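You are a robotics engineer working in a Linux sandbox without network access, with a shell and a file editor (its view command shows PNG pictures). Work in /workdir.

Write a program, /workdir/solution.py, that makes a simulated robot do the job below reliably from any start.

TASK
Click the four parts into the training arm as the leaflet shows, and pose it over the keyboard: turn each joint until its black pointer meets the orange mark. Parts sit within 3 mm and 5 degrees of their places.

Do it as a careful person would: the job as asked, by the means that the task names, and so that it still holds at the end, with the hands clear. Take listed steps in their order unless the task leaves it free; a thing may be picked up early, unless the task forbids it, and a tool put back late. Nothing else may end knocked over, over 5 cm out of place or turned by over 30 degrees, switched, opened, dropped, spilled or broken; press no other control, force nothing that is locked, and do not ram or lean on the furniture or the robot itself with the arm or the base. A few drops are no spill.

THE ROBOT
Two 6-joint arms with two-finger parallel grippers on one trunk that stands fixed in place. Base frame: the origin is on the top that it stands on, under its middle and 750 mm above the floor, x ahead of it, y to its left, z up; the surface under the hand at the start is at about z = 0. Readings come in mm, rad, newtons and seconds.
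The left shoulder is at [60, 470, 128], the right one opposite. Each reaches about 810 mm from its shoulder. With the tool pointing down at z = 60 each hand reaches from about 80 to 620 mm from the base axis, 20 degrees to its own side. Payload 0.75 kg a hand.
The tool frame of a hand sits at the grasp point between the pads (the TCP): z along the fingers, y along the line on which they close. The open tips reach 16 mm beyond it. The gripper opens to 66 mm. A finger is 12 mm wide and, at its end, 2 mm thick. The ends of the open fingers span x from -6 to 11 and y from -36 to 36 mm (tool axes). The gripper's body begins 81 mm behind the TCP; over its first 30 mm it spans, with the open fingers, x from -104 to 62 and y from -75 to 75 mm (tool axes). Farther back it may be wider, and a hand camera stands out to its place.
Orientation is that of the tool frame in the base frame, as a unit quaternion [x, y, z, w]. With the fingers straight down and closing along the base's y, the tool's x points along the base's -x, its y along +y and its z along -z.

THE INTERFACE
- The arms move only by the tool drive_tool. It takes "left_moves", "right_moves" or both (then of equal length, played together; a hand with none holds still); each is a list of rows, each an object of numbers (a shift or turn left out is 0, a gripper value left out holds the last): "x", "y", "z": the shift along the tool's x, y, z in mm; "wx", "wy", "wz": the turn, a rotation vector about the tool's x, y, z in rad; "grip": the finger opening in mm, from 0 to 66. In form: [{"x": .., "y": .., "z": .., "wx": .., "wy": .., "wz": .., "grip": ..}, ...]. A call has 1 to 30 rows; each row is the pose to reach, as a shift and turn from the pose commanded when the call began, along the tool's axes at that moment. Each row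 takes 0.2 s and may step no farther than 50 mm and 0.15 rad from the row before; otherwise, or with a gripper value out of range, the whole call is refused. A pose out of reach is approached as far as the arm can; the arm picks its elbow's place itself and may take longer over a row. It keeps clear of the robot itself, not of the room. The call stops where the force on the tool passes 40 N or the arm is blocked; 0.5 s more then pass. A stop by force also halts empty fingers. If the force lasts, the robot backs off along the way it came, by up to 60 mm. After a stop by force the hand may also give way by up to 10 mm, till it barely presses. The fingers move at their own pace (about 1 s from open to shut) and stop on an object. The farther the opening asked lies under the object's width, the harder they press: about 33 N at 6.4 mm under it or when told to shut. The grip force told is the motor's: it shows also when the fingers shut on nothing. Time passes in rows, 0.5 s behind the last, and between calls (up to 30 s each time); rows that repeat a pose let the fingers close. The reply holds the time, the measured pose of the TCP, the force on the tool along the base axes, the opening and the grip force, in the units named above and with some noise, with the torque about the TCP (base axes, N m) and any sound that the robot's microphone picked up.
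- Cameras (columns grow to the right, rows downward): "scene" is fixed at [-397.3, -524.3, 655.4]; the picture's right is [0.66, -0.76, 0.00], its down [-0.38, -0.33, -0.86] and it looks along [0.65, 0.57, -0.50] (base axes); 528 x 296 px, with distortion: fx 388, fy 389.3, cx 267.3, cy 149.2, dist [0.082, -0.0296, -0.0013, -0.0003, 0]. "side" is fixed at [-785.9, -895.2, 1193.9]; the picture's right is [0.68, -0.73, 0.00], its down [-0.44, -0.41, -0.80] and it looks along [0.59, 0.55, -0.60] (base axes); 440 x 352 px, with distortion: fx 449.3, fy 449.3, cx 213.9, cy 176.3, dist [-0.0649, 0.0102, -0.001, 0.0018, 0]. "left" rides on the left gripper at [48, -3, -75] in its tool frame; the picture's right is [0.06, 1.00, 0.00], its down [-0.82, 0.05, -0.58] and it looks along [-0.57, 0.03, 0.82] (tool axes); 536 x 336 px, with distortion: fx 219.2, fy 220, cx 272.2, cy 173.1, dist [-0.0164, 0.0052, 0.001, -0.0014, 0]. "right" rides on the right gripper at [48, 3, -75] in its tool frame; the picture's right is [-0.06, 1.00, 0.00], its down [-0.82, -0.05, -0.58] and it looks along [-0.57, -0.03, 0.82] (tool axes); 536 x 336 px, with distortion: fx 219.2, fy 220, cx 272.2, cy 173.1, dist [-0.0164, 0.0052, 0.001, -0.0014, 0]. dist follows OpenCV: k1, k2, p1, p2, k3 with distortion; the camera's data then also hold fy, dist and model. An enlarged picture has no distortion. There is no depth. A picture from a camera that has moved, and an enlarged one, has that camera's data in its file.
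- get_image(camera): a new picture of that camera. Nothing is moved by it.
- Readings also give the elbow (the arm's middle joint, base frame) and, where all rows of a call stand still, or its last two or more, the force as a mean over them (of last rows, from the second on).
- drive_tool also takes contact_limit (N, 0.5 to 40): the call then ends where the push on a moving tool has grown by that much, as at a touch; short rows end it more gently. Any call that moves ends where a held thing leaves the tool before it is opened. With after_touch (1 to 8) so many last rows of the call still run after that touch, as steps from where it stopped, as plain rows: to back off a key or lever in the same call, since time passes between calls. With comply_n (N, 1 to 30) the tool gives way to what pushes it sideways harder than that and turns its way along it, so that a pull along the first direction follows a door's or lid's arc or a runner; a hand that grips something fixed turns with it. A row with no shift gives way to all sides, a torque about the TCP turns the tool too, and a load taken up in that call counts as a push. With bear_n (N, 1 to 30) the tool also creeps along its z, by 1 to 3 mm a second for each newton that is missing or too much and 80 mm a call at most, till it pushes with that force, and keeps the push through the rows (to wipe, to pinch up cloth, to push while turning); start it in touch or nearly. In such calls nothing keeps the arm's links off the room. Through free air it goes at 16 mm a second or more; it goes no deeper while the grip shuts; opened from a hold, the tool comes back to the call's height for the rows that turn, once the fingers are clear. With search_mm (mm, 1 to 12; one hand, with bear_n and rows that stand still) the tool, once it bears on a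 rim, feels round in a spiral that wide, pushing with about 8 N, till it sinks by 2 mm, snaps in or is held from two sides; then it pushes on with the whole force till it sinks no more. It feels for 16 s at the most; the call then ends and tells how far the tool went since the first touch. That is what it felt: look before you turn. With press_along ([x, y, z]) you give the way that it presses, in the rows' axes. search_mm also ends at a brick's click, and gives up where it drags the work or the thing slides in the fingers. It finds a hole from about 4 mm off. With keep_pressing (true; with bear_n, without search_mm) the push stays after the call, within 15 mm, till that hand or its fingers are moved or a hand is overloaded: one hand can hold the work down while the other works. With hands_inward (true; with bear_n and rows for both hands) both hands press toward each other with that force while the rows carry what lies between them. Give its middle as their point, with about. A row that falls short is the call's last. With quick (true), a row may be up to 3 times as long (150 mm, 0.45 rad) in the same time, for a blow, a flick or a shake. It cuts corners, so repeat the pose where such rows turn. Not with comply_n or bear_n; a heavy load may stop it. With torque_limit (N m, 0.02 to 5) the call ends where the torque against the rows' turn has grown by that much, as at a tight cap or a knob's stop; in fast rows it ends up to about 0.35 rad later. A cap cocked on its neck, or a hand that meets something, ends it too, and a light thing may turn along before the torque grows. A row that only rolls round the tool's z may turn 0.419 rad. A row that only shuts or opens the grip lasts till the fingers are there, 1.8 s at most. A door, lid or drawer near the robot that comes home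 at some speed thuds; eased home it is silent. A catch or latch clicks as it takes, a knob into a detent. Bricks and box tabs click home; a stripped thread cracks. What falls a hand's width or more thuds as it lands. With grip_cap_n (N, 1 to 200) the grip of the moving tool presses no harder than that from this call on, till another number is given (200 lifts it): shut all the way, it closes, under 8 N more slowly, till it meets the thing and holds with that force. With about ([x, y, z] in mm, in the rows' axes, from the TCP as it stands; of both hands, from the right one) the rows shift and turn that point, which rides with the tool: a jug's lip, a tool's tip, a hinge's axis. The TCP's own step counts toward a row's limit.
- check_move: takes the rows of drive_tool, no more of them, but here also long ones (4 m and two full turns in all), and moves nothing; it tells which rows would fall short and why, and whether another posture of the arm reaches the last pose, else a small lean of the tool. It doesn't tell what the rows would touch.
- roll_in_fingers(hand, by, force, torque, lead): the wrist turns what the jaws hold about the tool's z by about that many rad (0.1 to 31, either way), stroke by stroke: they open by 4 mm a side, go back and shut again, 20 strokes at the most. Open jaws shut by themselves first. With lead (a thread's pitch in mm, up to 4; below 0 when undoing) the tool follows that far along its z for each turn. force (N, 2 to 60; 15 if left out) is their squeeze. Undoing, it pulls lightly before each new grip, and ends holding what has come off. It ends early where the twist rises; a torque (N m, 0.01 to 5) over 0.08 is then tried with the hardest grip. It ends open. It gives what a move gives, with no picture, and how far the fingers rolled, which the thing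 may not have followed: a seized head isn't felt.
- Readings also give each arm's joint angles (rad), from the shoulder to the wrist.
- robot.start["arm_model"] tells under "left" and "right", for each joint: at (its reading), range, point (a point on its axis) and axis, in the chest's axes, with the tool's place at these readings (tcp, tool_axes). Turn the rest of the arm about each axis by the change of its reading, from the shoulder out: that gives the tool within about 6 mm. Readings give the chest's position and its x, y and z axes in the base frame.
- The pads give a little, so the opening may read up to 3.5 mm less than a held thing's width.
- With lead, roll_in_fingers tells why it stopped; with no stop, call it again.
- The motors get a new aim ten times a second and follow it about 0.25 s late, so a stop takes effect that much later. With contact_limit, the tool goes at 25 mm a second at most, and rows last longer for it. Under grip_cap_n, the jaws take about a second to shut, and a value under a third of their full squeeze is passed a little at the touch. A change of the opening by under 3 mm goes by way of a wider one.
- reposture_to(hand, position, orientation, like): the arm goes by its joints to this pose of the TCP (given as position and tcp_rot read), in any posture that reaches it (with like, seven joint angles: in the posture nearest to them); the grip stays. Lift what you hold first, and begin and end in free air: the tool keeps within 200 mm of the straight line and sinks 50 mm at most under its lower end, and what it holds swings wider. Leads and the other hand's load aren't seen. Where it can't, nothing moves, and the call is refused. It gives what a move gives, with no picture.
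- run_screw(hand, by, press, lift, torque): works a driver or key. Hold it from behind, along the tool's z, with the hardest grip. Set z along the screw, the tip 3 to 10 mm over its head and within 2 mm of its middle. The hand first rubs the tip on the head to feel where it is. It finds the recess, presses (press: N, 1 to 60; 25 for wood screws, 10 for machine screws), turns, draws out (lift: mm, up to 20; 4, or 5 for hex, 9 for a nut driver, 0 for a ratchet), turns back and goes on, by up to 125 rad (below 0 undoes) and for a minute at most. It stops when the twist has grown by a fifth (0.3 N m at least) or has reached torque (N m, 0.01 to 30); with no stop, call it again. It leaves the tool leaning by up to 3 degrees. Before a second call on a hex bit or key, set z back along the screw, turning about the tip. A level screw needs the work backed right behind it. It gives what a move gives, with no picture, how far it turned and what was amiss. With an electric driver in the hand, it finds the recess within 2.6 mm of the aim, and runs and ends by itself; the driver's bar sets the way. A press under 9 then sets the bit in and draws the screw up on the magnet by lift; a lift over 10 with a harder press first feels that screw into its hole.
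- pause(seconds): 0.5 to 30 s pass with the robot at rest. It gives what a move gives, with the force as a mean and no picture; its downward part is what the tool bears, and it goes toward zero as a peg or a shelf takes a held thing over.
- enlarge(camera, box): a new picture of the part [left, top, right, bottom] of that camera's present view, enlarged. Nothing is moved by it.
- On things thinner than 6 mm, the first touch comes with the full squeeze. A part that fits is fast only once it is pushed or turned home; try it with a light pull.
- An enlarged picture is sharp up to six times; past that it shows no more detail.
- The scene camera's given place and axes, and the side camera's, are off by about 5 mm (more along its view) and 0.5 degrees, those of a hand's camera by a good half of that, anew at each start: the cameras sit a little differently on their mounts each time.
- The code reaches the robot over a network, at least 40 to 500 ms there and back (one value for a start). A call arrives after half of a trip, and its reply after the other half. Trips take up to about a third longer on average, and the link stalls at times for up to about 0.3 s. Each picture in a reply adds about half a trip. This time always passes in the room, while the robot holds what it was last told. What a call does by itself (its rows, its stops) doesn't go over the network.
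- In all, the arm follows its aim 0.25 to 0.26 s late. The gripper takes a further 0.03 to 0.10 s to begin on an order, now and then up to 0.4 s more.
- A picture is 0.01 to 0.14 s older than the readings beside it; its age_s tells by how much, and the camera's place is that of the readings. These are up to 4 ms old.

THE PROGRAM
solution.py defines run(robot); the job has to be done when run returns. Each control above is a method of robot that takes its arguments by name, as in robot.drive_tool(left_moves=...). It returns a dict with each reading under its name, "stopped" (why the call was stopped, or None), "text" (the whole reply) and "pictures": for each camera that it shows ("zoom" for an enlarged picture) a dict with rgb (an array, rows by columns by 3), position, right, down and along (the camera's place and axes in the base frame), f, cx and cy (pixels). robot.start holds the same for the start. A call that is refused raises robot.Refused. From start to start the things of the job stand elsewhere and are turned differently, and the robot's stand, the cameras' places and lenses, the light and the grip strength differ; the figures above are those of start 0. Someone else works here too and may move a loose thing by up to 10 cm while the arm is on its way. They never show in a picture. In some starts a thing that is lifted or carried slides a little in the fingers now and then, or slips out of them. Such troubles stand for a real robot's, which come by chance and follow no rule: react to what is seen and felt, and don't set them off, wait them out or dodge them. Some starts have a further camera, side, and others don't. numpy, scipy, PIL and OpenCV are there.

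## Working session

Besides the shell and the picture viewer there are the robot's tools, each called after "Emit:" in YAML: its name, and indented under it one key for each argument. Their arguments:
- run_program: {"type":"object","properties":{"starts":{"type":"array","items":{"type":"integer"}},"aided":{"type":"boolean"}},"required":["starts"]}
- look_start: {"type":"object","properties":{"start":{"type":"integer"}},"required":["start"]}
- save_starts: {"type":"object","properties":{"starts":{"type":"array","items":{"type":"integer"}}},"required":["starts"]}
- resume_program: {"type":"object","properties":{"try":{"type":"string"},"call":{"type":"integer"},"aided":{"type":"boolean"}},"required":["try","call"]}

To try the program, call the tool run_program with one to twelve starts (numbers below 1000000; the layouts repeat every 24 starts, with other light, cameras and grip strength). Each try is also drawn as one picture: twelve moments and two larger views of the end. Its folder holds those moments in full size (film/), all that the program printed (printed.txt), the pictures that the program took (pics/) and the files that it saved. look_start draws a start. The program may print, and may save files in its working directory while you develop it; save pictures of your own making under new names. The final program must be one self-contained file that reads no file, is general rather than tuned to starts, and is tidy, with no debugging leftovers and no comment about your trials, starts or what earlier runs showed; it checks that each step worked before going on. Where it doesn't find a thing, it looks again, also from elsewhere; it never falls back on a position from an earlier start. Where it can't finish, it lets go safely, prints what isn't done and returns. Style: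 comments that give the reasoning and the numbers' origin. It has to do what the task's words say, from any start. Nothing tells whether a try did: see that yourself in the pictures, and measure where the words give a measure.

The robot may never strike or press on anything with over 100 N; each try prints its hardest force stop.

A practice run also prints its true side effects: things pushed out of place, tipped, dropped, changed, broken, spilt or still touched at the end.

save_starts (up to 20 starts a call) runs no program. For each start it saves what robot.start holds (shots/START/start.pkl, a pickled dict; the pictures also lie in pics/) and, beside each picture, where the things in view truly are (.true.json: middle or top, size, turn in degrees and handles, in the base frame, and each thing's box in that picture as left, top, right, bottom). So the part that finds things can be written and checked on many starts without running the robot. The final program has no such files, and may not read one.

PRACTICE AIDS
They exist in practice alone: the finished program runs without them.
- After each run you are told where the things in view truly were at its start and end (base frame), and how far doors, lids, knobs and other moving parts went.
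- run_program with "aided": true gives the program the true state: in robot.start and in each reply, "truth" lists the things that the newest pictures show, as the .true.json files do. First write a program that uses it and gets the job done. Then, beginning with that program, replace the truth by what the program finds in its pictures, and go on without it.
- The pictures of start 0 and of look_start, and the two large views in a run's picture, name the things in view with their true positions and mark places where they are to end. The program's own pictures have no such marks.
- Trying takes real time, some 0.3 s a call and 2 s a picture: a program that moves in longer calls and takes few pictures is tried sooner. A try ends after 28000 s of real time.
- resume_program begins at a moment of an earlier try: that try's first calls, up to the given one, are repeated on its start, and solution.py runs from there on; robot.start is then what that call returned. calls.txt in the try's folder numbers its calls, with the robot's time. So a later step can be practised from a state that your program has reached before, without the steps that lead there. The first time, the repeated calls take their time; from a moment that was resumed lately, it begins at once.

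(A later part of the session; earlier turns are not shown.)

```bash
cd /workdir && wc -l src/*.py && cat src/60_bench.py
```

```text
   82 src/10_geom.py
  151 src/20_arm.py
  292 src/25_vision.py
   85 src/30_things.py
   76 src/35_parts.py
  152 src/50_hand.py
  411 src/60_bench.py
  457 src/70_job.py
   23 src/90_run.py
 1729 total


# ---------------------------------------------------------------------------------------------
# The bench: finding out where everything is, with the working hand's camera.
# ---------------------------------------------------------------------------------------------

# What a calibration solves for, and how far each may be off: the height (mm) and lean (rad) of the
# arm's root, five joints' offsets, the camera on its mount, the plate's x, y and heading (degrees).
CALIBRATION = np.r_[3, .006, .006, [.035] * 5, [3] * 3, [.004] * 3, 300, 300, 30]
# The share of a part's outline that has to show. The black battery mirrors the desk and shows as
# little as .45; an outline laid 8 mm or more beside a part finds under .3.
FOUND = .36
ARM_NAMES = ("turret", "upper link", "fore link", "end piece")


def viewpoint(point, distance, azimuth, tilt, upside_down):
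    """The tool's pose for seeing a point 14 degrees off the tool's z, clear of the fingertips."""
    tool = pointing(point, azimuth + 180, 14 + tilt) if upside_down else pointing(point, azimuth, 14 - tilt)
    return tool @ shift(*-apply(shift(48, 0, -75) @ turn("y", -14), (0, 0, distance)))


class Bench:
    def __init__(self, robot):
        self.left, self.right = Hand(robot, "left"), Hand(robot, "right")
        self.hand, self.other = self.left, self.right
        self.parts = kit()
        self.plate = self.angles = self.marks = self.rack = None
        self.site = None        # the plate's pose at the start; the furniture stands round that
        self.end = None         # the end piece's pose, as last seen from close by
        self.overview = []

    def seat(self, part):
        return (self.end if part.on_end else self.plate) @ part.seat

    def placed(self):
        """The parts that aren't in the hand, each with its pose."""
        return [(part, self.seat(part) if part.seated else part.pose) for part in self.parts
                if part is not self.hand.part and (part.seated or not part.lost)]

    def things(self):
        """Shapes and pose of all that has been seen, by name."""
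        things = {part.name: (part.shapes, pose) for part, pose in self.placed()}
        things.update(zip(ARM_NAMES, zip(LINKS, link_frames(self.plate, self.angles)[:3] + (self.end,))))
        things["plate"] = PLATE_BODY, self.plate
        if self.rack is not None:
            things["rack"] = RACK, self.rack
        return things

    def solids(self, but=None, clutter=False):
        """What the arm keeps clear of. The clutter is a layer over the desk as high as a loose part
        may stand, for one can be moved at any time. At first it covers the folded training arm, and
        as long as the stylus isn't found, that in its tube."""
        solids = self.other.bulk()
        if self.angles is None:
            solids += furniture_solids(shift(170, 160)) + furniture_solids(shift(170, 260))
        else:
            solids += furniture_solids(self.site) + training_arm_solids(self.plate, self.angles)
            for name, (shapes, pose) in self.things().items():
                if name not in ARM_NAMES + ("plate", but):
                    solids += solids_of(name, shapes, pose)
        if clutter:
            height = 270 if self.angles is None else 110 if self.parts[-1].lost else 55
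            solids.append(Solid("clutter", np.eye(4), (30, -200, 0), (430, 380, height)))
        return solids

    def go(self, goal, grip=None):
        if not self.hand.go(goal, self.solids(clutter=True), grip):
            raise Stuck("there is no free way for the hand")

    def change_to(self, hand):
        """Work on with this hand; the one that has worked so far waits at its own side."""
        if hand is not self.hand:
            self.go(pointing((170, 400 if self.hand is self.left else -400, 300), 0))
            self.hand, self.other = self.other, self.hand

    def look(self, point, distance, zoom, tilt, unlike=(), azimuths=range(0, 360, 15)):
        """A picture of a point, at about this tilt from straight down, with nothing in the way and
        from another side than the pictures `unlike`."""
        hand, solids = self.hand, self.solids(clutter=True)
        options = list(product(distance * np.array([1, 1.25, 1.6]), azimuths, tilt + np.array([0, -10, 10, -20]), (0, 1)))
        poses = np.array([viewpoint(point, *option) for option in options])
        far, _, tilts, _ = np.array(options).T
        eyes = (poses @ hand.mount)[:, :3, 3]
        cost = far / distance * 6 + np.abs(tilts - tilt) / 8
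        cost += norm((inverse(poses, hand.shoulder) - hand.joints) * JOINT_REACH, axis=1) / 500
        for picture in unlike:
            before = picture.camera[:3, 3] - point
            cost += 8 * ramp((eyes - point) @ before / far / norm(before), .5, 1) ** 2
        round_it = point + lathe((12, 0))[::9]
        rays = round_it + np.linspace(.05, .9, 30)[:, None, None, None] * (eyes[:, None] - round_it)
        blocked = [(solid.distance(rays) < 0).any(axis=0) for solid in solids[:-1] if solid.distance(point) > 0
                   and solid.name != "desk"]
        cost += 12 * np.any(blocked, axis=0).mean(axis=1)
        able = hand.room(poses, solids, 66) > 22
        for k in np.flatnonzero(able)[np.argsort(cost[able])][:6]:
            if hand.go(poses[k], solids, 66):
                return hand.picture(point, zoom)
        raise Stuck("the camera can't get a view")

    def refine(self, pictures, name, shapes, pose, pivot, spread, reaches=(16, 8, 4, 2, 2)):
        """A thing's pose fitted to the pictures, and the share of its outline that was found.
        `spread` is how far it may be off, in mm and degrees about the frame `pivot`."""
        others = [(unsought(others), at) for other, (others, at) in self.things().items() if other != name]

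        def moved(x):
            return pivot @ screw(x) @ inv(pivot) @ pose

        x, share = fit(lambda x: [(picture, picture.facing([(shapes, moved(x))] + others)) for picture in pictures],
                       np.zeros(6), np.r_[spread[:3], np.radians(spread[3:])], reaches)
        return moved(x), share

    # ----- the robot's own errors, and the training arm -----

    def adopt(self, x):
        """Take over the numbers of a calibration, and the training arm's angles if they follow."""
        hand = self.hand
        hand.shoulder = hand.told_shoulder @ screw([0, 0, x[0], x[1], x[2], 0])
        hand.offsets, hand.mount = np.r_[0, x[3:8]], hand.told_mount @ screw(x[8:14])
        plate = shift(*x[14:16]) @ turn("z", x[16])
        if hand is self.left:
            self.plate = self.site = plate
        else:       # the left hand's measures stand, so the right arm's root is moved to agree with them
            hand.shoulder = self.plate @ inv(plate) @ hand.shoulder
        if len(x) > 17:
            self.set_angles(x[17:])

    def set_angles(self, angles):
        self.angles, self.end = np.array(angles, float), link_frames(self.plate, angles)[3]

    @contextmanager
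    def supposing(self, angles):
        """For a while, take the training arm to have these angles."""
        known = self.angles, self.end
        self.set_angles(angles)
        try:
            yield
        finally:
            self.angles, self.end = known

    def calibrate(self, pictures, x):
        """The hand's readings are off by up to 25 mm, nearly all of it from steady offsets of the
        joints. The plate and the hand's own fingers, seen from many sides, give these."""
        pictures = [copy(picture) for picture in pictures]
        for picture in pictures:
            picture.riders = [(finger_shapes(picture.opening, "black"), np.eye(4))]

        def scene(x):
            self.adopt(x)
            things = [(PLATE, self.plate)] + (list(self.things().values()) if len(x) > 17 else [])
            return [(picture, picture.facing(things)) for picture in pictures]

        x, share = fit(scene, x, np.r_[CALIBRATION, [5] * 4][:len(x)], (16, 8, 4, 2, 2), np.r_[np.zeros(14), x[14:]])
        self.adopt(x)
        return x, share

    def find_plate(self):
        """From high above the training arm: pictures of its white plate, and a first calibration."""
        corners = PLATE[0].points
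        guess = shift(200, 200) if self.plate is None else self.plate
        pictures, sightings, aim = [], [], apply(guess, (0, 0, PLATE_TOP))
        free = np.eye(17)[np.r_[:8, 14:17]]     # the sightings are too rough to tell about the camera's mount

        def misses(x):
            self.adopt(x @ free)
            return np.concatenate([(picture.project(apply(inv(picture.camera) @ self.plate, corners)) - pixels).ravel() / 3
                                   for picture, pixels in sightings] + [x[:8] / CALIBRATION[:8]])

        for _ in range(12):
            pictures.append(self.look(aim, 420, 1.3, 30, pictures[-4:]))
            cells, white, count = desk_map(pictures[-1:], [], PLATE_TOP, lambda rgb: likeness(rgb, "white"))
            white = ramp(white / np.percentile(white[count > 0], 99), .3, .55)
            plate, merit = find_slab(cells, (white - .4) * count * (cells[..., 1] > -50), (75, 75), range(-30, 31, 3))
            # The white links hide part of the plate; under .3 of merit they have misled the search.
            if merit > .3 and (not sightings or norm(apply(plate, (0, 0, PLATE_TOP)) - aim) < 90):
                aim = apply(plate, (0, 0, PLATE_TOP))
                sightings.append((pictures[-1], pictures[-1].project(apply(inv(pictures[-1].camera) @ plate, corners))))
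            if len(sightings) >= 2 and len(pictures) >= 4:
                x = least_squares(misses, np.r_[np.zeros(8), aim[:2], 0], x_scale=free @ CALIBRATION, loss="soft_l1").x
                x, share = self.calibrate(pictures, x @ free)
                if share > .65:         # .8 when it is right; a fit that has caught on wrong edges gives .5
                    self.hand.spare, self.hand.gains = 0., self.white_balance(pictures)
                    return pictures, x
                self.adopt(np.r_[np.zeros(14), guess[:2, 3], heading(guess)])
        raise Stuck("the training arm's plate isn't to be seen")

    def white_balance(self, pictures):
        """The gains that give the plate the slightly warm white for which `likeness` is made."""
        spots = apply(self.plate, list(product(range(-70, 71, 5), range(-70, 71, 5), [PLATE_TOP])))
        rgb = np.hstack([picture.sample(picture.project(apply(inv(picture.camera), [spots]))) for picture in pictures])[0]
        rgb = rgb[likeness(rgb, "white") > .4]
        white = np.median(rgb[rgb.max(axis=1) <= max(252, np.percentile(rgb.max(axis=1), 10))], axis=0)    # not burnt out
        return self.hand.gains * [1.03, 1, .94] * white[1] / white

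    def rough_angles(self, pictures):
        """To 7.5 degrees, the angles at which balls round the purple bodies take in the most purple
        pixels for their size: first without the end piece, then with it for the best 300."""
        balls = [(0, (0, 0, 34), 36), (1, (0, 0, 0), 28), (2, (0, 0, 0), 28), (3, (0, 0, 0), 28),
                 (3, (54, 0, 0), 19), (3, (84, 0, 0), 19)]

        def ranked(options, balls):
            links = np.array([link_frames(self.plate, angles) for angles in options])
            merit = np.zeros(len(options))
            for picture in pictures:
                pixels = 5 * np.argwhere(likeness(picture.rgb[::5, ::5], "purple") > .5)[:, ::-1]
                rays = np.c_[(pixels - picture.centre) / picture.f, np.ones(len(pixels))]
                rays /= norm(rays, axis=1, keepdims=True)
                taken = False
                for link, point, radius in balls:
                    at = apply(inv(picture.camera), links[:, link, :3] @ np.r_[point, 1])
                    squared = np.sum(at ** 2, axis=1)
                    taken = taken | (squared[:, None] - (at @ rays.T) ** 2 < radius ** 2)
                    merit -= .2 * np.pi * (radius * picture.f / 5) ** 2 / squared / (len(rays) + 30)
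                merit += taken.sum(axis=1) / (len(rays) + 30)
            return [options[k] for k in np.argsort(-merit)]

        steps = [np.arange(low, high + 1, 7.5) for low, high in SCALES]
        options = ranked(list(product(*steps[:3], [0])), balls[:4])[:300]
        return ranked([angles[:3] + (wrist,) for angles in options for wrist in steps[3]], balls)[0]

    def fit_angles(self, pictures, angles):
        """The training arm's angles from a guess; True if the pictures bear them out."""
        def scene(angles):
            self.set_angles(angles)
            things = [(shapes if name in ARM_NAMES[1:] else unsought(shapes), pose)
                      for name, (shapes, pose) in self.things().items()]
            return [(picture, picture.facing(things)) for picture in pictures]

        before = self.angles, self.end
        angles, share = fit(scene, angles, [4] * 4, (24, 16, 8, 4, 2, 2))
        self.set_angles(angles)
        if share < .45:         # the dials hide a third of the purple outline; a wrong pose finds under .4
            self.angles, self.end = before
        return share >= .45

    def read_mark(self, joint, pictures):
        """The angle at which a joint's pointer would lie on the middle of the orange mark, or None.
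        The pointer is on the link's back end; a drum has a dial on each face."""
        degrees = np.arange(SCALES[joint][0] - 12, SCALES[joint][1] + 12.1)
        links = [link_frames(self.plate, np.where(np.arange(4) == joint, d, self.angles))[joint] for d in degrees]
        pointer = list(product((-18, -20.5), (-16.2, 16.2), [0]) if joint else product((-41, -43.5), [0], [PLATE_TOP + .2]))
        points = np.array([apply(link, pointer) for link in links])
        orange = shown = 0
        for picture in pictures:
            eye = apply(inv(links[0]), picture.camera[:3, 3])
            square_on = (eye[1 if joint else 2] / norm(eye)) ** 4
            like, shows = picture.colour_at(points, "orange", self.things().values())
            orange, shown = orange + square_on * like.sum(axis=1), shown + square_on * shows.sum(axis=1)
        orange /= np.maximum(shown, .3)
        orange = np.maximum(orange - .3, 0) * (np.abs(degrees - degrees[orange.argmax()]) < 20)
        if np.count_nonzero(orange) < 9:
            return None
        mark = orange @ degrees / orange.sum()
        return 15. * round(mark / 15) if abs(mark - 15 * round(mark / 15)) < 3.5 else mark       # on a tick

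    def dial_view(self, joint, unlike):
        """A close picture of a joint's dial."""
        link = link_frames(self.plate, self.angles)[joint]
        if joint == 0:
            return self.look(apply(link, (-25, 0, PLATE_TOP)), 260, 2, 40, unlike)
        sides = [self.angles[0] + side + off for side in (-90, 90) for off in range(-45, 46, 15)]
        return self.look(link[:3, 3], 210, 2.2, 55, unlike, sides)

    def get_bearings(self):
        """Calibrate, get the right arm out of the way, and read the training arm's angles and marks."""
        self.left.line(shift(z=max(320 - self.left.pose[2, 3], 0)) @ self.left.pose, grip=66)
        pictures, x = self.find_plate()
        most = len(pictures) + 4
        while not self.fit_angles(pictures, self.rough_angles(pictures)):
            if len(pictures) == most:
                raise Stuck("the training arm's pose can't be made out")
            pictures.append(self.look(apply(self.plate, (0, 0, 100)), 380, 1.3, 40, pictures))
            x, _ = self.calibrate(pictures, x)
        x, _ = self.calibrate(pictures, np.r_[x, self.angles])
        if self.right.pose[1, 3] > -300:
            self.hand, self.other = self.right, self.left
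            self.change_to(self.left)
        close = []
        for tilt in (25, 45, 30, 50):
            close.append(self.look(apply(self.plate, (-10, 0, PLATE_TOP)), 290, 2, tilt, close))
        x, _ = self.calibrate(pictures + close, x)
        for attempt in range(3):
            close += [self.dial_view(joint, close[-1:]) for joint in range(4)]
            x, share = self.calibrate(pictures + close, x)
            self.marks = [self.read_mark(joint, close) for joint in range(4)]
            if share > .7 and None not in self.marks:
                self.marks = np.array(self.marks)
                return
        raise Stuck("the training arm's pose or its marks can't be made out")

    def calibrate_right(self, part):
        """The right hand only fetches a part that the left can't reach. It is calibrated by what
        the left has measured: the plate, the rack and that part."""
        pictures, x = self.find_plate()
        for point in list(apply(self.rack, [(-60, 0, 17), (40, 0, 17)])) + [apply(part.pose, part.middle)] * 3:
            pictures.append(self.look(point, 260, 1.5, 35, pictures[-2:]))
            with self.supposing(self.angles):
                x, _ = self.calibrate(pictures, np.r_[x[:17], self.angles])

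    def see_plate(self):
        """The plate stands only by its weight: after a mishap, see whether it has been dragged."""
        pictures = []
        for tilt in (25, 45):
            pictures.append(self.look(apply(self.plate, (-10, 0, PLATE_TOP)), 290, 2, tilt, pictures))
        plate, share = self.refine(pictures, "plate", PLATE, self.plate, self.plate, (8, 8, .01, .01, .01, 4),
                                   (32, 24, 16, 8, 4, 2, 2))
        if share > .55 and np.any(np.greater(apart(plate, self.plate), (1.5, .7))):    # more than two views err by
            self.plate = plate
            self.set_angles(self.angles)

    def see_arm(self):
        """Measure the training arm's angles anew; search for them if they aren't near the last ones."""
        pictures, middle = [], apply(link_frames(self.plate, self.angles)[2], (100, 0, 0))
        for attempt in range(3):
            for tilt in (50, 40):
                pictures.append(self.look(middle, 270, 1.6, tilt, pictures))
            if self.fit_angles(pictures, self.angles) or self.fit_angles(pictures, self.rough_angles(pictures)):
                return
        raise Stuck("the training arm's pose can't be made out")

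    # ----- the rack and the loose parts -----

    def hiders(self, but=None):
        return [([Shape(block(-solid.half - 2, solid.half + 2))], solid.pose) for solid in self.solids(but)
                if solid.name not in ("desk", "rack", "plate")]

    def survey(self):
        """Pictures of all the free desk round the plate, and from them the rack's pose."""
        earlier, self.overview = self.overview, []
        for k, (x, y) in enumerate(((150, 90), (150, -100), (130, -260), (-50, -270), (-70, -130), (-40, 110))):
            self.overview.append(self.look(apply(self.plate, (x, y, 0)), 380, 1.5, 25, self.overview[-1:] + earlier[k:k + 1]))
        cells, grey, count = desk_map(self.overview, self.hiders(), 17, lambda rgb: likeness(rgb, "plain"))
        rack, _ = find_slab(cells, (grey - .5) * (count > 0), (125, 35), range(-90, 90, 3))
        tube = [(100, 0, z) for z in range(45, 80, 5)]
        rack = max((rack, rack @ turn("z", 180)), key=lambda pose: sum(
            picture.colour_at(apply(pose, tube), "plain")[0].sum() +
            3 * picture.colour_at(apply(pose @ shift(z=25), tube), "yellow")[0].sum() for picture in self.overview))
        rack, share = self.refine(self.overview, "rack", RACK, rack, rack, (4, 4, .1, .1, .1, 3), (8, 4, 2))
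        if share > .5:
            self.rack = rack

    def likely_places(self, part):
        """Spots of the survey that stand out from their surroundings as the part would, best first."""
        places, hiders = [], self.hiders(part.name)
        for height in {round(apply(rest, part.middle)[2] / 15) * 15 + 5 for rest in part.rests}:
            cells, signs, count = desk_map(self.overview, hiders, height, part.signs)
            seen = np.float32(count > 0)
            near, round_it = (cv2.GaussianBlur(signs * seen, (0, 0), mm / CELL) /
                              (cv2.GaussianBlur(seen, (0, 0), mm / CELL) + .15) for mm in (8, 25))
            merit = (near - round_it) * np.minimum(count, 2) / 2
            peaks = (merit == cv2.dilate(merit, np.ones((15, 15)))) & (merit > .03)
            places += zip(merit[peaks], cells[peaks])
        places = [place for _, place in sorted(places, key=lambda pair: -pair[0])]
        return [place for k, place in enumerate(places) if all(norm((place - p)[:2]) > 30 for p in places[:k])][:4]

    def fit_part(self, part, pictures, pose, spread, pivot=None):
        """Like refine; an outline doesn't count unless the part's bright colour is where it belongs.
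        Close views agree only to a mm, which is several pixels, so each may be that far off."""
        pivot = shift(*apply(pose, part.middle)) if pivot is None else pivot
        pose, share = self.refine(pictures, part.name, part.shapes, pose, pivot, spread)
        share = max(share, np.mean([self.refine([picture], part.name, part.shapes, pose, pivot, [.2] * 3 + [.01] * 3, (4, 2))[1]
                                    for picture in pictures]))
        bright = [shape.points.mean(axis=0) + (x, 0, 0) for shape in part.shapes if shape.colour == part.colour
                  for x in (-5, 0, 5)]
        seen = max(picture.colour_at(apply(pose, bright), part.colour)[0].max() for picture in pictures)
        return pose, share if seen > .4 else share / 2

    def identify(self, part, place):
        """Look for the part at a place from close by; True if it is there."""
        pictures = []
        for tilt in (35, 50):
            pictures.append(self.look(place, 180, 2.6, tilt, pictures))
        # It may stand on the desk, in a pocket of the rack or on it, in a socket of the plate or on it.
        shifts = np.array(list(product(np.arange(-30, 31, 1.5), np.arange(-30, 31, 1.5), (0, 7, 14, 17, 26))))
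        under = shifts + place * [1, 1, 0] - [0, 0, 1]
        bases = [solid for solid in self.solids() if solid.name in ("desk", "rack", "plate")]
        shifts = shifts[np.any([solid.distance(under) < 0 for solid in bases], axis=0)]

        def fitted(lie, tilt, doubt=0.):
            poses = [shift(*place[:2]) @ turn("z", yaw) @ lie for yaw in range(0, 360, 12)]
            resting = match(pictures, part.shapes, poses, part.middle, shifts)
            pose, share = self.fit_part(part, pictures, resting, (4, 4, 2, tilt, tilt, 8))
            # Seen from one side, a box fits in two lies; the wrong one has to float or sink for that.
            afloat = abs(apply(pose, part.middle)[2] - apply(resting, part.middle)[2])
            return share - doubt - .04 * max(afloat - 1.5 - 20 * doubt, 0), pose, share - doubt, tilt

        fits = [fitted(rest, 1 if rest[2, 2] > .9 else 4) for rest in part.rests]
        if .2 < max(found[0] for found in fits) < .6:       # after a fall it may lean on an edge
            fits += [fitted(part.resting(turn(axis, lean)), 10, .15) for axis in "xy" for lean in (22, 45, 68, 115, 140)]
        _, pose, share, tilt = max(fits, key=lambda found: found[0])
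        if share < FOUND:
            return False
        # A low view shows the foot, whose turn counts for the lamp; three starts cover a quarter turn.
        pictures.append(self.look(apply(pose, part.middle), 150, 3.5, 60, pictures))
        pose, share = best_fit(self.fit_part(part, pictures, pose @ turn("z", spin), (2, 2, 2, tilt, tilt, 10))
                               for spin in (0, 30, -30))
        if share > FOUND:
            part.pose, part.lost = pose, False
        return share > FOUND

    def find(self, part):
        """Look for a lost part where it last was, or under that; then survey anew and follow the hints."""
        if part.pose is not None:
            place, standing = apply(part.pose, part.middle), apply(part.rests[0], part.middle)
            if self.identify(part, np.r_[place[:2], min(place[2], standing[2] + PLATE_TOP)]):
                return
        for attempt in range(3):
            if attempt or part.pose is not None or not self.overview:
                self.survey()
            if self.rack is not None and any(self.identify(part, place) for place in self.likely_places(part)):
                return
        raise Stuck("the %s isn't to be found" % part.name)
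```

```bash
cd /workdir && cat src/70_job.py
```

```text
# ---------------------------------------------------------------------------------------------
# The job.
# ---------------------------------------------------------------------------------------------

SPARE = 12.             # mm by which the fingers open wider than what they take
ON_MARK = np.array([1.5, 1.5, 2, 2])    # degrees; a mark is some 20 wide, and the short links' angles are seen to 1

# Grips on the end piece: the tool's pose in its frame, the width there and a cost that ranks them.
# Across the fork on the wrist's axis, the hand leads the first three joints. It turns the wrist from
# the side, by top and bottom: between the sockets, beyond the lamp, at the fork, or by the very
# edge between lamp and stylus.
AXIS_GRIPS = [(turn("y", lean) @ turn("z", flip) @ shift(-TIP[0]), 42., flip / 180)
              for lean in range(0, 360, 10) for flip in (0, 180)]
SIDE_GRIPS = [(shift(x) @ turn("z", side * slant) @ turn("x", side * 90) @ turn("z", flip) @ shift(z=-back), width, 1.5 * k)
              for k, (x, width, back) in enumerate(((68, 21., 0), (84, 21., 0), (34, 24., 0), (71, 21., 24)))
              for side in (1, -1) for slant in (-30, -15, 0, 15, 22, 30, 40) for flip in (0, 180)]


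def lean_of(tools):
    """Degrees between the fingers and straight down."""
    return np.degrees(np.arccos(np.clip(-tools[..., 2, 2], -1, 1)))


class Job(Bench):

    # ----- joints -----

    def grip_cost(self, grip, width, way):
        """How tight it gets for the hand if it comes in to this grip and leads the arm this way."""
        tools = [link_frames(self.plate, angles)[3] @ grip for angles in way]
        room = self.hand.room([tool @ shift(z=-back) for tool in tools[::len(tools) - 1] for back in (25, 50)] + tools,
                              furniture_solids(self.site)[:1], width + SPARE).min()
        for k in (0, len(way) // 2, -1):
            if room > 1:
                with self.supposing(way[k]):
                    room = min(room, self.hand.room([tools[k] @ shift(z=-back) for back in (0, 25, 50)], self.solids(),
                                                    width + SPARE).min())
        return 10 / room + lean_of(np.array(tools)).mean() / 40 if room > 1 else np.inf

    def swing(self, grips, goal):
        """Take hold of the end piece, lead it till the arm has these angles, and see how it stands."""
        hand = self.hand
        way = np.linspace(self.angles, goal, int(np.abs(goal - self.angles).max() / 4) + 2)
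        costs = [self.grip_cost(grip, width, way) + rank for grip, width, rank in grips]
        if min(costs) == np.inf:
            raise Stuck("there is no room to take hold of the training arm")
        grip, width, _ = grips[np.argmin(costs)]
        tool = self.end @ grip
        self.go(tool @ shift(z=-50), width + SPARE)
        hand.settle(tool @ shift(z=-40))
        try:
            hand.settle(tool)
            hand.fingers(0)
            if abs(hand.opening - width + 1.5) > 3:
                raise Stuck("the fingers missed the training arm")
            # Along the closing fingers the arm has given way to the hand; across them it hasn't.
            off = unscrew(inv(tool) @ hand.pose) * [1, 0, 1, 0, 1, 0]
            tools = [link_frames(self.plate, angles)[3] @ grip @ screw(off) for angles in way[1:]]
            hand.drive(inverse(tools, hand.shoulder))
            self.set_angles(goal)
            hand.settle(tools[-1], .8, 3, 6)
        finally:
            hand.fingers(width + SPARE)
            hand.line(hand.pose @ shift(z=-55), 10)
            self.see_arm()

    def turn_to_mark(self, last):
        """Bring the joints up to this one to their marks. Once the end piece carries parts it is
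        harder to hold, and is taken again only if a pointer is clearly off."""
        trouble, due = "the %s doesn't come to its mark" % JOINTS[last], np.arange(4) <= last
        within = ON_MARK * (1.5 if any(part.on_end and part.seated for part in self.parts) else 1)
        for _ in range(6):
            wrong = due & (np.abs(self.angles - self.marks) > within)
            if not wrong.any():
                return
            goal = np.where(due, self.marks, self.angles)
            if wrong[:3].any():
                goal[3] = self.angles[3]
                if last == 1:       # the elbow gives way as the shoulder leans, or the wrist would meet the desk
                    goal[2] = np.clip(self.angles[1] + self.angles[2] - goal[1], *SCALES[2])
            try:
                self.swing(AXIS_GRIPS if wrong[:3].any() else SIDE_GRIPS, goal)
            except Stuck as mishap:
                trouble = str(mishap)
                self.recover()
        raise Stuck(trouble)

    # ----- choosing grasps -----

    def grasp_costs(self, part, pose, spare=SPARE, most_lean=65, hand=None):
        """What each of the part's grasps costs where it lies like this: little if the hand stands
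        upright with room round it. The hand comes straight down, so the fingers close level."""
        tools, solids = pose @ part.grasps, [solid for solid in self.solids(part.name) if solid.name != "arm"]
        able = (lean_of(tools) < most_lean) & (np.abs(tools[:, 2, 1]) < .15)
        room = np.where(able, 100., 0)
        for z, width in product((0, 15, 35, 60, 90), set(part.widths)):
            these = (room > 1.5) & (part.widths == width)
            if these.any():
                room[these] = np.minimum(room[these], (hand or self.hand).room(shift(z=z) @ tools[these], solids, width + spare))
        return np.where(room > 1.5, 6 / np.maximum(room, 1) + (lean_of(tools) / 35) ** 2, np.inf)

    def effort(self, part, pose, angles):
        """The cost of the left hand's easiest grasp, if the part lay so and the training arm had these
        angles. It is .5 in the open, and over 2 where the hand has to lean by 45 degrees."""
        with self.supposing(angles):
            return self.grasp_costs(part, pose, hand=self.left).min()

    def covered(self, part):
        """Whether posing the training arm will make the part hard to take, and much harder than now."""
        return self.effort(part, part.pose, self.marks) > max(2, self.effort(part, part.pose, self.angles) + 1)

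    def seat_costs(self, part):
        """For each turn that leaves the part the same, what each grasp costs at its seat. At the end
        piece the camera has to be on the side of the tip, or the fork and the drum hide the socket.
        Pressed into the plate, a part rides up in the fingers by as much as 3 mm."""
        costs = []
        for spin in part.turns:
            cost = self.grasp_costs(part, self.seat(part) @ shift(z=0 if part.on_end else -3) @ spin, 8, part.most_lean)
            costs.append(cost + 4 * (1 - (part.seat @ spin @ part.grasps)[:, 0, 0]) * part.on_end)
        return np.array(costs)

    def stages(self, part):
        """Poses to set the part down in, at the four places on the desk that this hand and the left
        one can reach from the most sides, now and once the training arm is posed."""
        solids = [solid for solid in self.solids(part.name) + training_arm_solids(self.plate, self.marks)
                  if solid.name not in ("desk", "arm")]

        def openness(spot):
            tools = [pointing(spot + [0, 0, 32], yaw, lean) for yaw in range(0, 360, 45) for lean in (-45, 0, 45)]
            return min(np.clip(hand.room(tools, solids, 40), 0, 30).sum() for hand in {self.hand, self.left})

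        spots = []
        grid = apply(self.plate, list(product(range(-100, 221, 30), range(-300, 200, 30), [0])))
        for spot in sorted(grid, key=openness, reverse=True):
            if len(spots) < 4 and all(norm(spot - other) > 55 for other in spots):
                spots.append(spot)
        rests = [rest for rest in part.rests[:2] if apply(rest, part.points)[:, 2].min() < 1]
        if abs(part.pose[2, 2]) < .2:       # as it lies now; a round part may have rolled to any turn
            rests.append(part.resting(frame(part.pose[:3, :3])))
        return [shift(*spot) @ turn("z", yaw) @ rest for spot in spots for rest in rests for yaw in range(0, 360, 30)]

    def plan(self, part, aside):
        """The grasp to take now, and the pose in which to set the part down for a new grasp; None
        for that if it can go straight to its seat and isn't only to be set `aside`."""
        here = self.grasp_costs(part, part.pose) + part.doubts
        direct = onward = np.inf * (here + 1) if aside else self.seat_costs(part).min(axis=0)
        if (here + direct).min() < 9:
            return np.argmin(here + direct), None
        stages = self.stages(part)
        costs = np.array([self.grasp_costs(part, stage) for stage in stages])
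        if aside:       # upright if it can be, and easy to take again when its turn comes
            then = self.marks if part.on_end else self.angles
            via = costs + [[2 * self.effort(part, stage, then) + 4 * (stage[2, 2] < .9)] for stage in stages]
            onward = via.min(axis=0)
        else:
            for _ in range(3):      # each round allows one more setting down, at a cost of 4
                via = costs + 4 + (costs + onward).min(axis=1, keepdims=True)
                onward = np.minimum(direct, via.min(axis=0))
        k = np.argmin(here + onward)
        if here[k] + onward[k] == np.inf:
            part.lost = True        # a new look may show it a little differently
            raise Stuck("there is no room to take the %s" % part.name)
        return k, None if onward[k] == direct[k] else stages[np.argmin(via[:, k])]

    # ----- carrying -----

    def over(self, tool, opening=None):
        """The lowest pose straight over this one at which the hand and its load are out of the
        clutter and of whatever they reach into here."""
        solids, joints = self.solids(clutter=True), inverse(tool, self.hand.shoulder)
        solids = solids[-1:] + [solid for solid in solids if self.hand.gaps(joints, [solid], opening)[0] < 1]
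        poses = [shift(z=z) @ tool for z in range(35, 100, 10)]
        return poses[np.argmax(np.minimum(self.hand.room(poses, solids, opening), 8))]

    def rise(self):
        self.hand.line(self.over(self.hand.pose), 6)

    def pick(self, part, k):
        """Take the part with its grasp k; False if it isn't where it was seen any more."""
        hand, opening = self.hand, part.widths[k] + SPARE
        above = self.over(part.pose @ part.grasps[k], opening)
        self.go(above, opening)
        hand.settle(above, 3, tries=2)
        middle = apply(part.pose, part.middle)
        pose, share = self.refine([hand.picture(middle, 2.5)], part.name, part.shapes, part.pose, shift(*middle),
                                  (3, 3, .3, .3, .3, 1))
        if share < FOUND or norm(apply(pose, part.middle) - middle) > 5:
            return False
        tool = pose @ part.grasps[k]
        hand.settle(shift(z=22) @ tool, 2, 6, 3)
        for height, within in ((10, 2.), (0, 1.3)):
            hand.lower(TIP, apply(tool, TIP) + [0, 0, height], within)
        hand.fingers(0)
        if abs(hand.opening - part.widths[k] + 1.3) > 2.5:
            hand.fingers(opening)
            self.rise()
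            return False
        hold = inv(hand.pose) @ pose
        hand.part, hand.hold = part, shift(y=-(hold @ part.grasps[k])[1, 3]) @ hold     # the fingers centre it
        hand.width, part.pose = hand.opening, pose
        self.rise()
        self.check_hold()
        return True

    def check_hold(self):
        """See how the part sits in the fingers. One picture tells depth only to about 3 mm, so that
        is kept unless the part fits better after a slide or a swing between the pads, or as well
        after a longer slide."""
        hand, part = self.hand, self.hand.part
        if hand.opening < hand.width - 4:
            raise Stuck("the %s has slipped out of the fingers" % part.name)
        pose, pads, loose = hand.pose @ hand.hold, hand.pose @ shift(z=10), (5, 1, 5, 1, 8, 1)
        picture = hand.picture(apply(pose, part.middle), 2.5)
        picture.riders = picture.riders[:1]
        (pose, share), (slid, better) = (self.refine([picture], part.name, part.shapes, pose, pads, spread)
                                         for spread in ((1, 1, .3, 1, 1, 1), loose))
        if better > share + (.1 if norm(apply(slid, part.middle) - apply(pose, part.middle)) < 3.5 else -.05):
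            pose, share = slid, better
        if share < .5:          # pushed against a rim, it may have swung far
            slides = np.arange(-15, 16)[:, None] * pads[:3, 0]
            swings = [match([picture], part.shapes, [pads @ turn("y", swing) @ inv(pads) @ pose], part.middle, slides)
                      for swing in range(-75, 76, 15)]
            swung, better = best_fit(self.fit_part(part, [picture], swing, loose, pads) for swing in swings)
            if better > share + .2:
                pose = swung
        hand.hold = inv(hand.pose) @ pose

    def hover(self, pose, height):
        """Bring the held part to this height over a pose, after a look at how it is held."""
        hand = self.hand
        self.check_hold()
        tool = pose @ inv(hand.hold)
        if hand.bare().room([shift(z=z) @ tool for z in (8, height)], self.solids()).min() < 0:
            raise Stuck("the %s has shifted too far in the fingers" % hand.part.name)
        hand.settle(shift(z=height) @ tool, 2, 6)

    def release(self):
        hand = self.hand
        hand.part.pose, hand.part = hand.pose @ hand.hold, None
        hand.fingers(hand.width + 10)
        self.rise()

    def put(self, pose):
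        """Set the held part down."""
        hand, part = self.hand, self.hand.part
        self.go(self.over(pose @ inv(hand.hold)))
        self.hover(pose, 15)
        lowest = part.skin[np.argmin(apply(hand.pose @ hand.hold, part.skin)[:, 2])]
        floor = apply(pose, part.skin)[:, 2].min() + .5     # heights are seen to about that; it isn't to be pressed on
        hand.lower(apply(hand.hold, lowest), np.r_[apply(pose, lowest)[:2], floor], 1., 2)
        self.release()

    def set_down(self):
        """Put the held part where the hand has most room for that, the way it is held now; where
        it came from only if there is no better place, for the rack's pockets are narrow."""
        hand, part = self.hand, self.hand.part
        poses = np.array([part.pose] + [stage @ spin for stage in self.stages(part) for spin in part.turns[:4]])
        tools = poses @ inv(hand.hold)
        room = hand.bare().room(tools, self.solids(), hand.width + 10)
        cost = np.where(room > 0, 6 / np.maximum(room, 1) + (lean_of(tools) / 35) ** 2 + 4 * (poses[:, 2, 2] < .9), np.inf)
        cost[0] = min(cost[0] + 3, 99)
        self.put(poses[np.argmin(cost)])

    # ----- clicking in -----

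    def press_in(self, part, spin):
        """Into a socket of the plate, which stands fast: the hand may feel for it and push."""
        hand, snaps = self.hand, self.hand.snaps
        seat = self.seat(part) @ spin
        self.go(self.over(shift(z=part.depth) @ seat @ inv(hand.hold)))
        self.hover(seat, part.depth + 14)
        for height, within in ((9, 1.3), (4, .8)):      # clear of the rim, even if the hold is 3 mm off
            hand.lower(hand.hold[:3, 3], seat[:3, 3] + [0, 0, part.depth + height], within, 2)
        down = (-hand.pose[2, :3]).tolist()
        hand.drive([hand.joints] * 3, bear_n=15, search_mm=5, press_along=down)
        log("   foot", np.round(apply(inv(seat), apply(hand.pose, hand.hold[:3, 3])), 2).tolist())
        if hand.snaps == snaps and apply(inv(seat) @ hand.pose, hand.hold[:3, 3])[2] < part.depth / 2:
            hand.drive([hand.joints] * 4, bear_n=28, press_along=down)      # it has entered; the catch wants more
            log("   foot", np.round(apply(inv(seat), apply(hand.pose, hand.hold[:3, 3])), 2).tolist())
        part.clicked = hand.snaps > snaps
        if not part.clicked:
            raise Stuck("the %s doesn't click in" % part.name)
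        self.release()

    def see_end(self, pictures, spread):
        self.end, share = self.refine(pictures, "end piece", END_PIECE, self.end, self.end @ shift(60), spread,
                                      (24, 16, 8, 4, 2, 2))
        if share < .5:
            raise Stuck("the end piece can't be made out")

    def watch_end(self):
        """The end piece gives way to a touch: see where it is now."""
        self.see_end([self.hand.picture(apply(self.end, (66, 0, END_TOP)), 2.5)], (.3, 1, 3, .3, .6, .6))

    def drop_in(self, part, spin):
        """Into a socket of the end piece. A push would move the arm, so the part is aimed by sight
        and let go once it has entered."""
        hand, pictures = self.hand, []
        above = self.seat(part) @ shift(z=part.depth + 35) @ spin @ inv(hand.hold)
        aside = shift(*self.end[:3, :3] @ (-30, -8, 15)) @ above        # a second view tells the height
        if hand.go(aside, self.solids(clutter=True)):
            pictures.append(hand.picture(apply(self.end, (66, 0, END_TOP)), 2.5))
        self.go(above)
        pictures.append(hand.picture(apply(self.end, (66, 0, END_TOP)), 2.5))
        self.see_end(pictures, (3, 3, 3, .3, 1.7, .6))
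        for _ in range(4):
            self.hover(self.seat(part) @ spin, part.depth + 14)
            for height, within in ((7, 1.), (3, .6), (1, .4)):
                hand.lower(hand.hold[:3, 3], apply(self.seat(part), (0, 0, part.depth + height)), within, 1.)
                self.watch_end()
            for height in (-1.5,) if part.depth < 20 else (-4, -12, -30, -52):
                hand.lower(hand.hold[:3, 3], apply(self.seat(part), (0, 0, part.depth + height)), 1., 1.)
                self.watch_end()
            miss = apply(inv(self.seat(part) @ shift(z=part.depth)), apply(hand.pose, hand.hold[:3, 3]))
            log("   miss", np.round(miss, 2).tolist())
            if np.abs(miss[:2]).max() < .6 or miss[2] < -4:
                return self.release()
            self.rise()
        raise Stuck("the %s doesn't find its socket" % part.name)

    def inspect(self, part):
        """From two sides: how far the part stands proud of its seat, or None if it isn't in it.
        If it is caught askew at the socket, part.pose says how; if it is gone, where it may be."""
        pictures, part.seated = [], True
        for tilt in (55, 45):
            pictures.append(self.look(apply(self.seat(part), (0, 0, part.depth + 5)), 170, 2.4, tilt, pictures))
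        if part.on_end:
            self.see_end(pictures, (3, 3, 4, .3, 2, .6))
        seat, part.seated = self.seat(part), False
        mouth = seat @ shift(z=part.depth)
        poses = [mouth @ turn("z", towards) @ turn("y", tilt) @ turn("z", -towards)
                 for tilt in (0, 12, 25, 40) for towards in range(0, 360, 30 if tilt else 360)]
        shifts = np.array(list(product(np.arange(-9, 10, 1.5), np.arange(-9, 10, 1.5), np.linspace(-part.depth, 0, 11))))
        pose, share = self.fit_part(part, pictures, seat, (1.5, 1.5, 3, 2, 2, 1))
        if share < .6:
            askew = match(pictures, part.shapes, poses, part.middle, shifts)
            pose, share = best_fit([(pose, share), self.fit_part(part, pictures, askew, (2, 2, 3, 5, 5, 1))])
        off = inv(seat) @ pose
        part.seated = share > .5 and norm(off[:2, 3]) < 1.5 and off[2, 2] > np.cos(np.radians(4)) and off[2, 3] < part.depth / 2
        part.pose, part.lost = pose, share <= .5
        return off[2, 3] if part.seated else None

    def press_home(self, part, proud):
        """With the shut fingertips on its top, a millimetre at a time till it snaps."""
        hand, snaps = self.hand, self.hand.snaps
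        top = apply(self.seat(part), part.top)
        tool = pointing(top, heading(self.end) + 180) @ shift(*-TIP)
        self.go(shift(z=proud + 35) @ tool, 0)
        self.watch_end()
        top = apply(self.seat(part), part.top)
        hand.settle(shift(z=proud + 14) @ tool, 2, 6)
        for height in np.r_[proud + 6, np.arange(proud + 1, -5, -1)]:
            hand.lower(TIP, top + [0, 0, height], 1., 1.)
            if hand.snaps > snaps:
                part.clicked = True
                break
        self.rise()

    def bring(self, part, aside=False):
        """Take the part from where it lies, and into its socket or to a better lie."""
        k, stage = self.plan(part, aside)
        spin = part.turns[np.argmin(self.seat_costs(part)[:, k])]
        part.seated = part.clicked = False
        try:
            if not self.pick(part, k):
                part.lost = True
            elif stage is not None:
                self.put(stage)
                part.lost = True
            else:
                (self.drop_in if part.on_end else self.press_in)(part, spin)
        except Stuck:
            alike = Rotation.from_matrix(part.grasps[:, :3, :3] @ part.grasps[k, :3, :3].T).magnitude() < np.radians(22)
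            part.doubts[alike] += 1
            raise

    def get_at(self, part):
        """The left hand has no room at the part. If the posed training arm is in the way, it is
        swung aside for a while; otherwise the right hand fetches the part."""
        for turret in (45, 60, 90):
            goal = np.r_[turret, self.angles[1:]]
            if part.on_end and self.effort(part, part.pose, goal) < 4:
                return self.swing(AXIS_GRIPS, goal)
        self.change_to(self.right)
        if self.right.spare:
            self.calibrate_right(part)
        if self.identify(part, apply(part.pose, part.middle)):
            self.bring(part, aside=True)
        part.lost = True

    def free_hand(self):
        """Set down what is still held, and get the hand up into free air."""
        hand = self.hand
        for _ in range(4):
            hand.note(hand.robot.pause(seconds=.5))
            if hand.part:
                hand.part.lost = True
                if hand.opening < hand.width - 4:
                    hand.part.pose, hand.part = hand.pose @ hand.hold, None
            with suppress(Stuck):
                if hand.gaps(hand.joints, self.solids(clutter=True))[0] < 8:
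                    self.rise()
                if hand.part:
                    self.check_hold()
                    self.set_down()
                return

    def recover(self):
        """After a mishap: free the hand, and see whether the training arm still stands as it did."""
        self.free_hand()
        if self.hand.part:
            raise Stuck("the %s can't be set down" % self.hand.part.name)
        self.change_to(self.left)
        self.see_plate()
        self.see_arm()

    def persist(self, step, part):
        """Repeat a step till it finds its work done. Whatever happens to the part on the way, the
        next round goes on from where it then is."""
        trouble = "the %s doesn't get to its place" % part.name
        for _ in range(14):
            try:
                self.change_to(self.left)
                if step(part):
                    return
            except Stuck as mishap:
                trouble = str(mishap)
                self.recover()
        raise Stuck(trouble)

    def uncover(self, part):
        """A part that would lie under the posed training arm is set aside first."""
        if part.lost:
            self.find(part)
        if not self.covered(part):
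            return True
        self.bring(part, aside=True)

    def click_in(self, part):
        """One step toward the part's seat; True once it has snapped in and is seen to sit there."""
        if apart(self.seat(part), part.pose)[0] < part.depth + 25:
            proud = self.inspect(part)
            if proud is not None and part.clicked and proud < 2:
                return True
            if proud is not None and part.on_end:
                return self.press_home(part, proud)
        if part.lost:
            self.find(part)
        if self.effort(part, part.pose, self.angles) == np.inf:
            self.get_at(part)
        elif not part.on_end:
            self.bring(part)
        elif self.uncover(part):
            self.turn_to_mark(3)
            self.bring(part)
```

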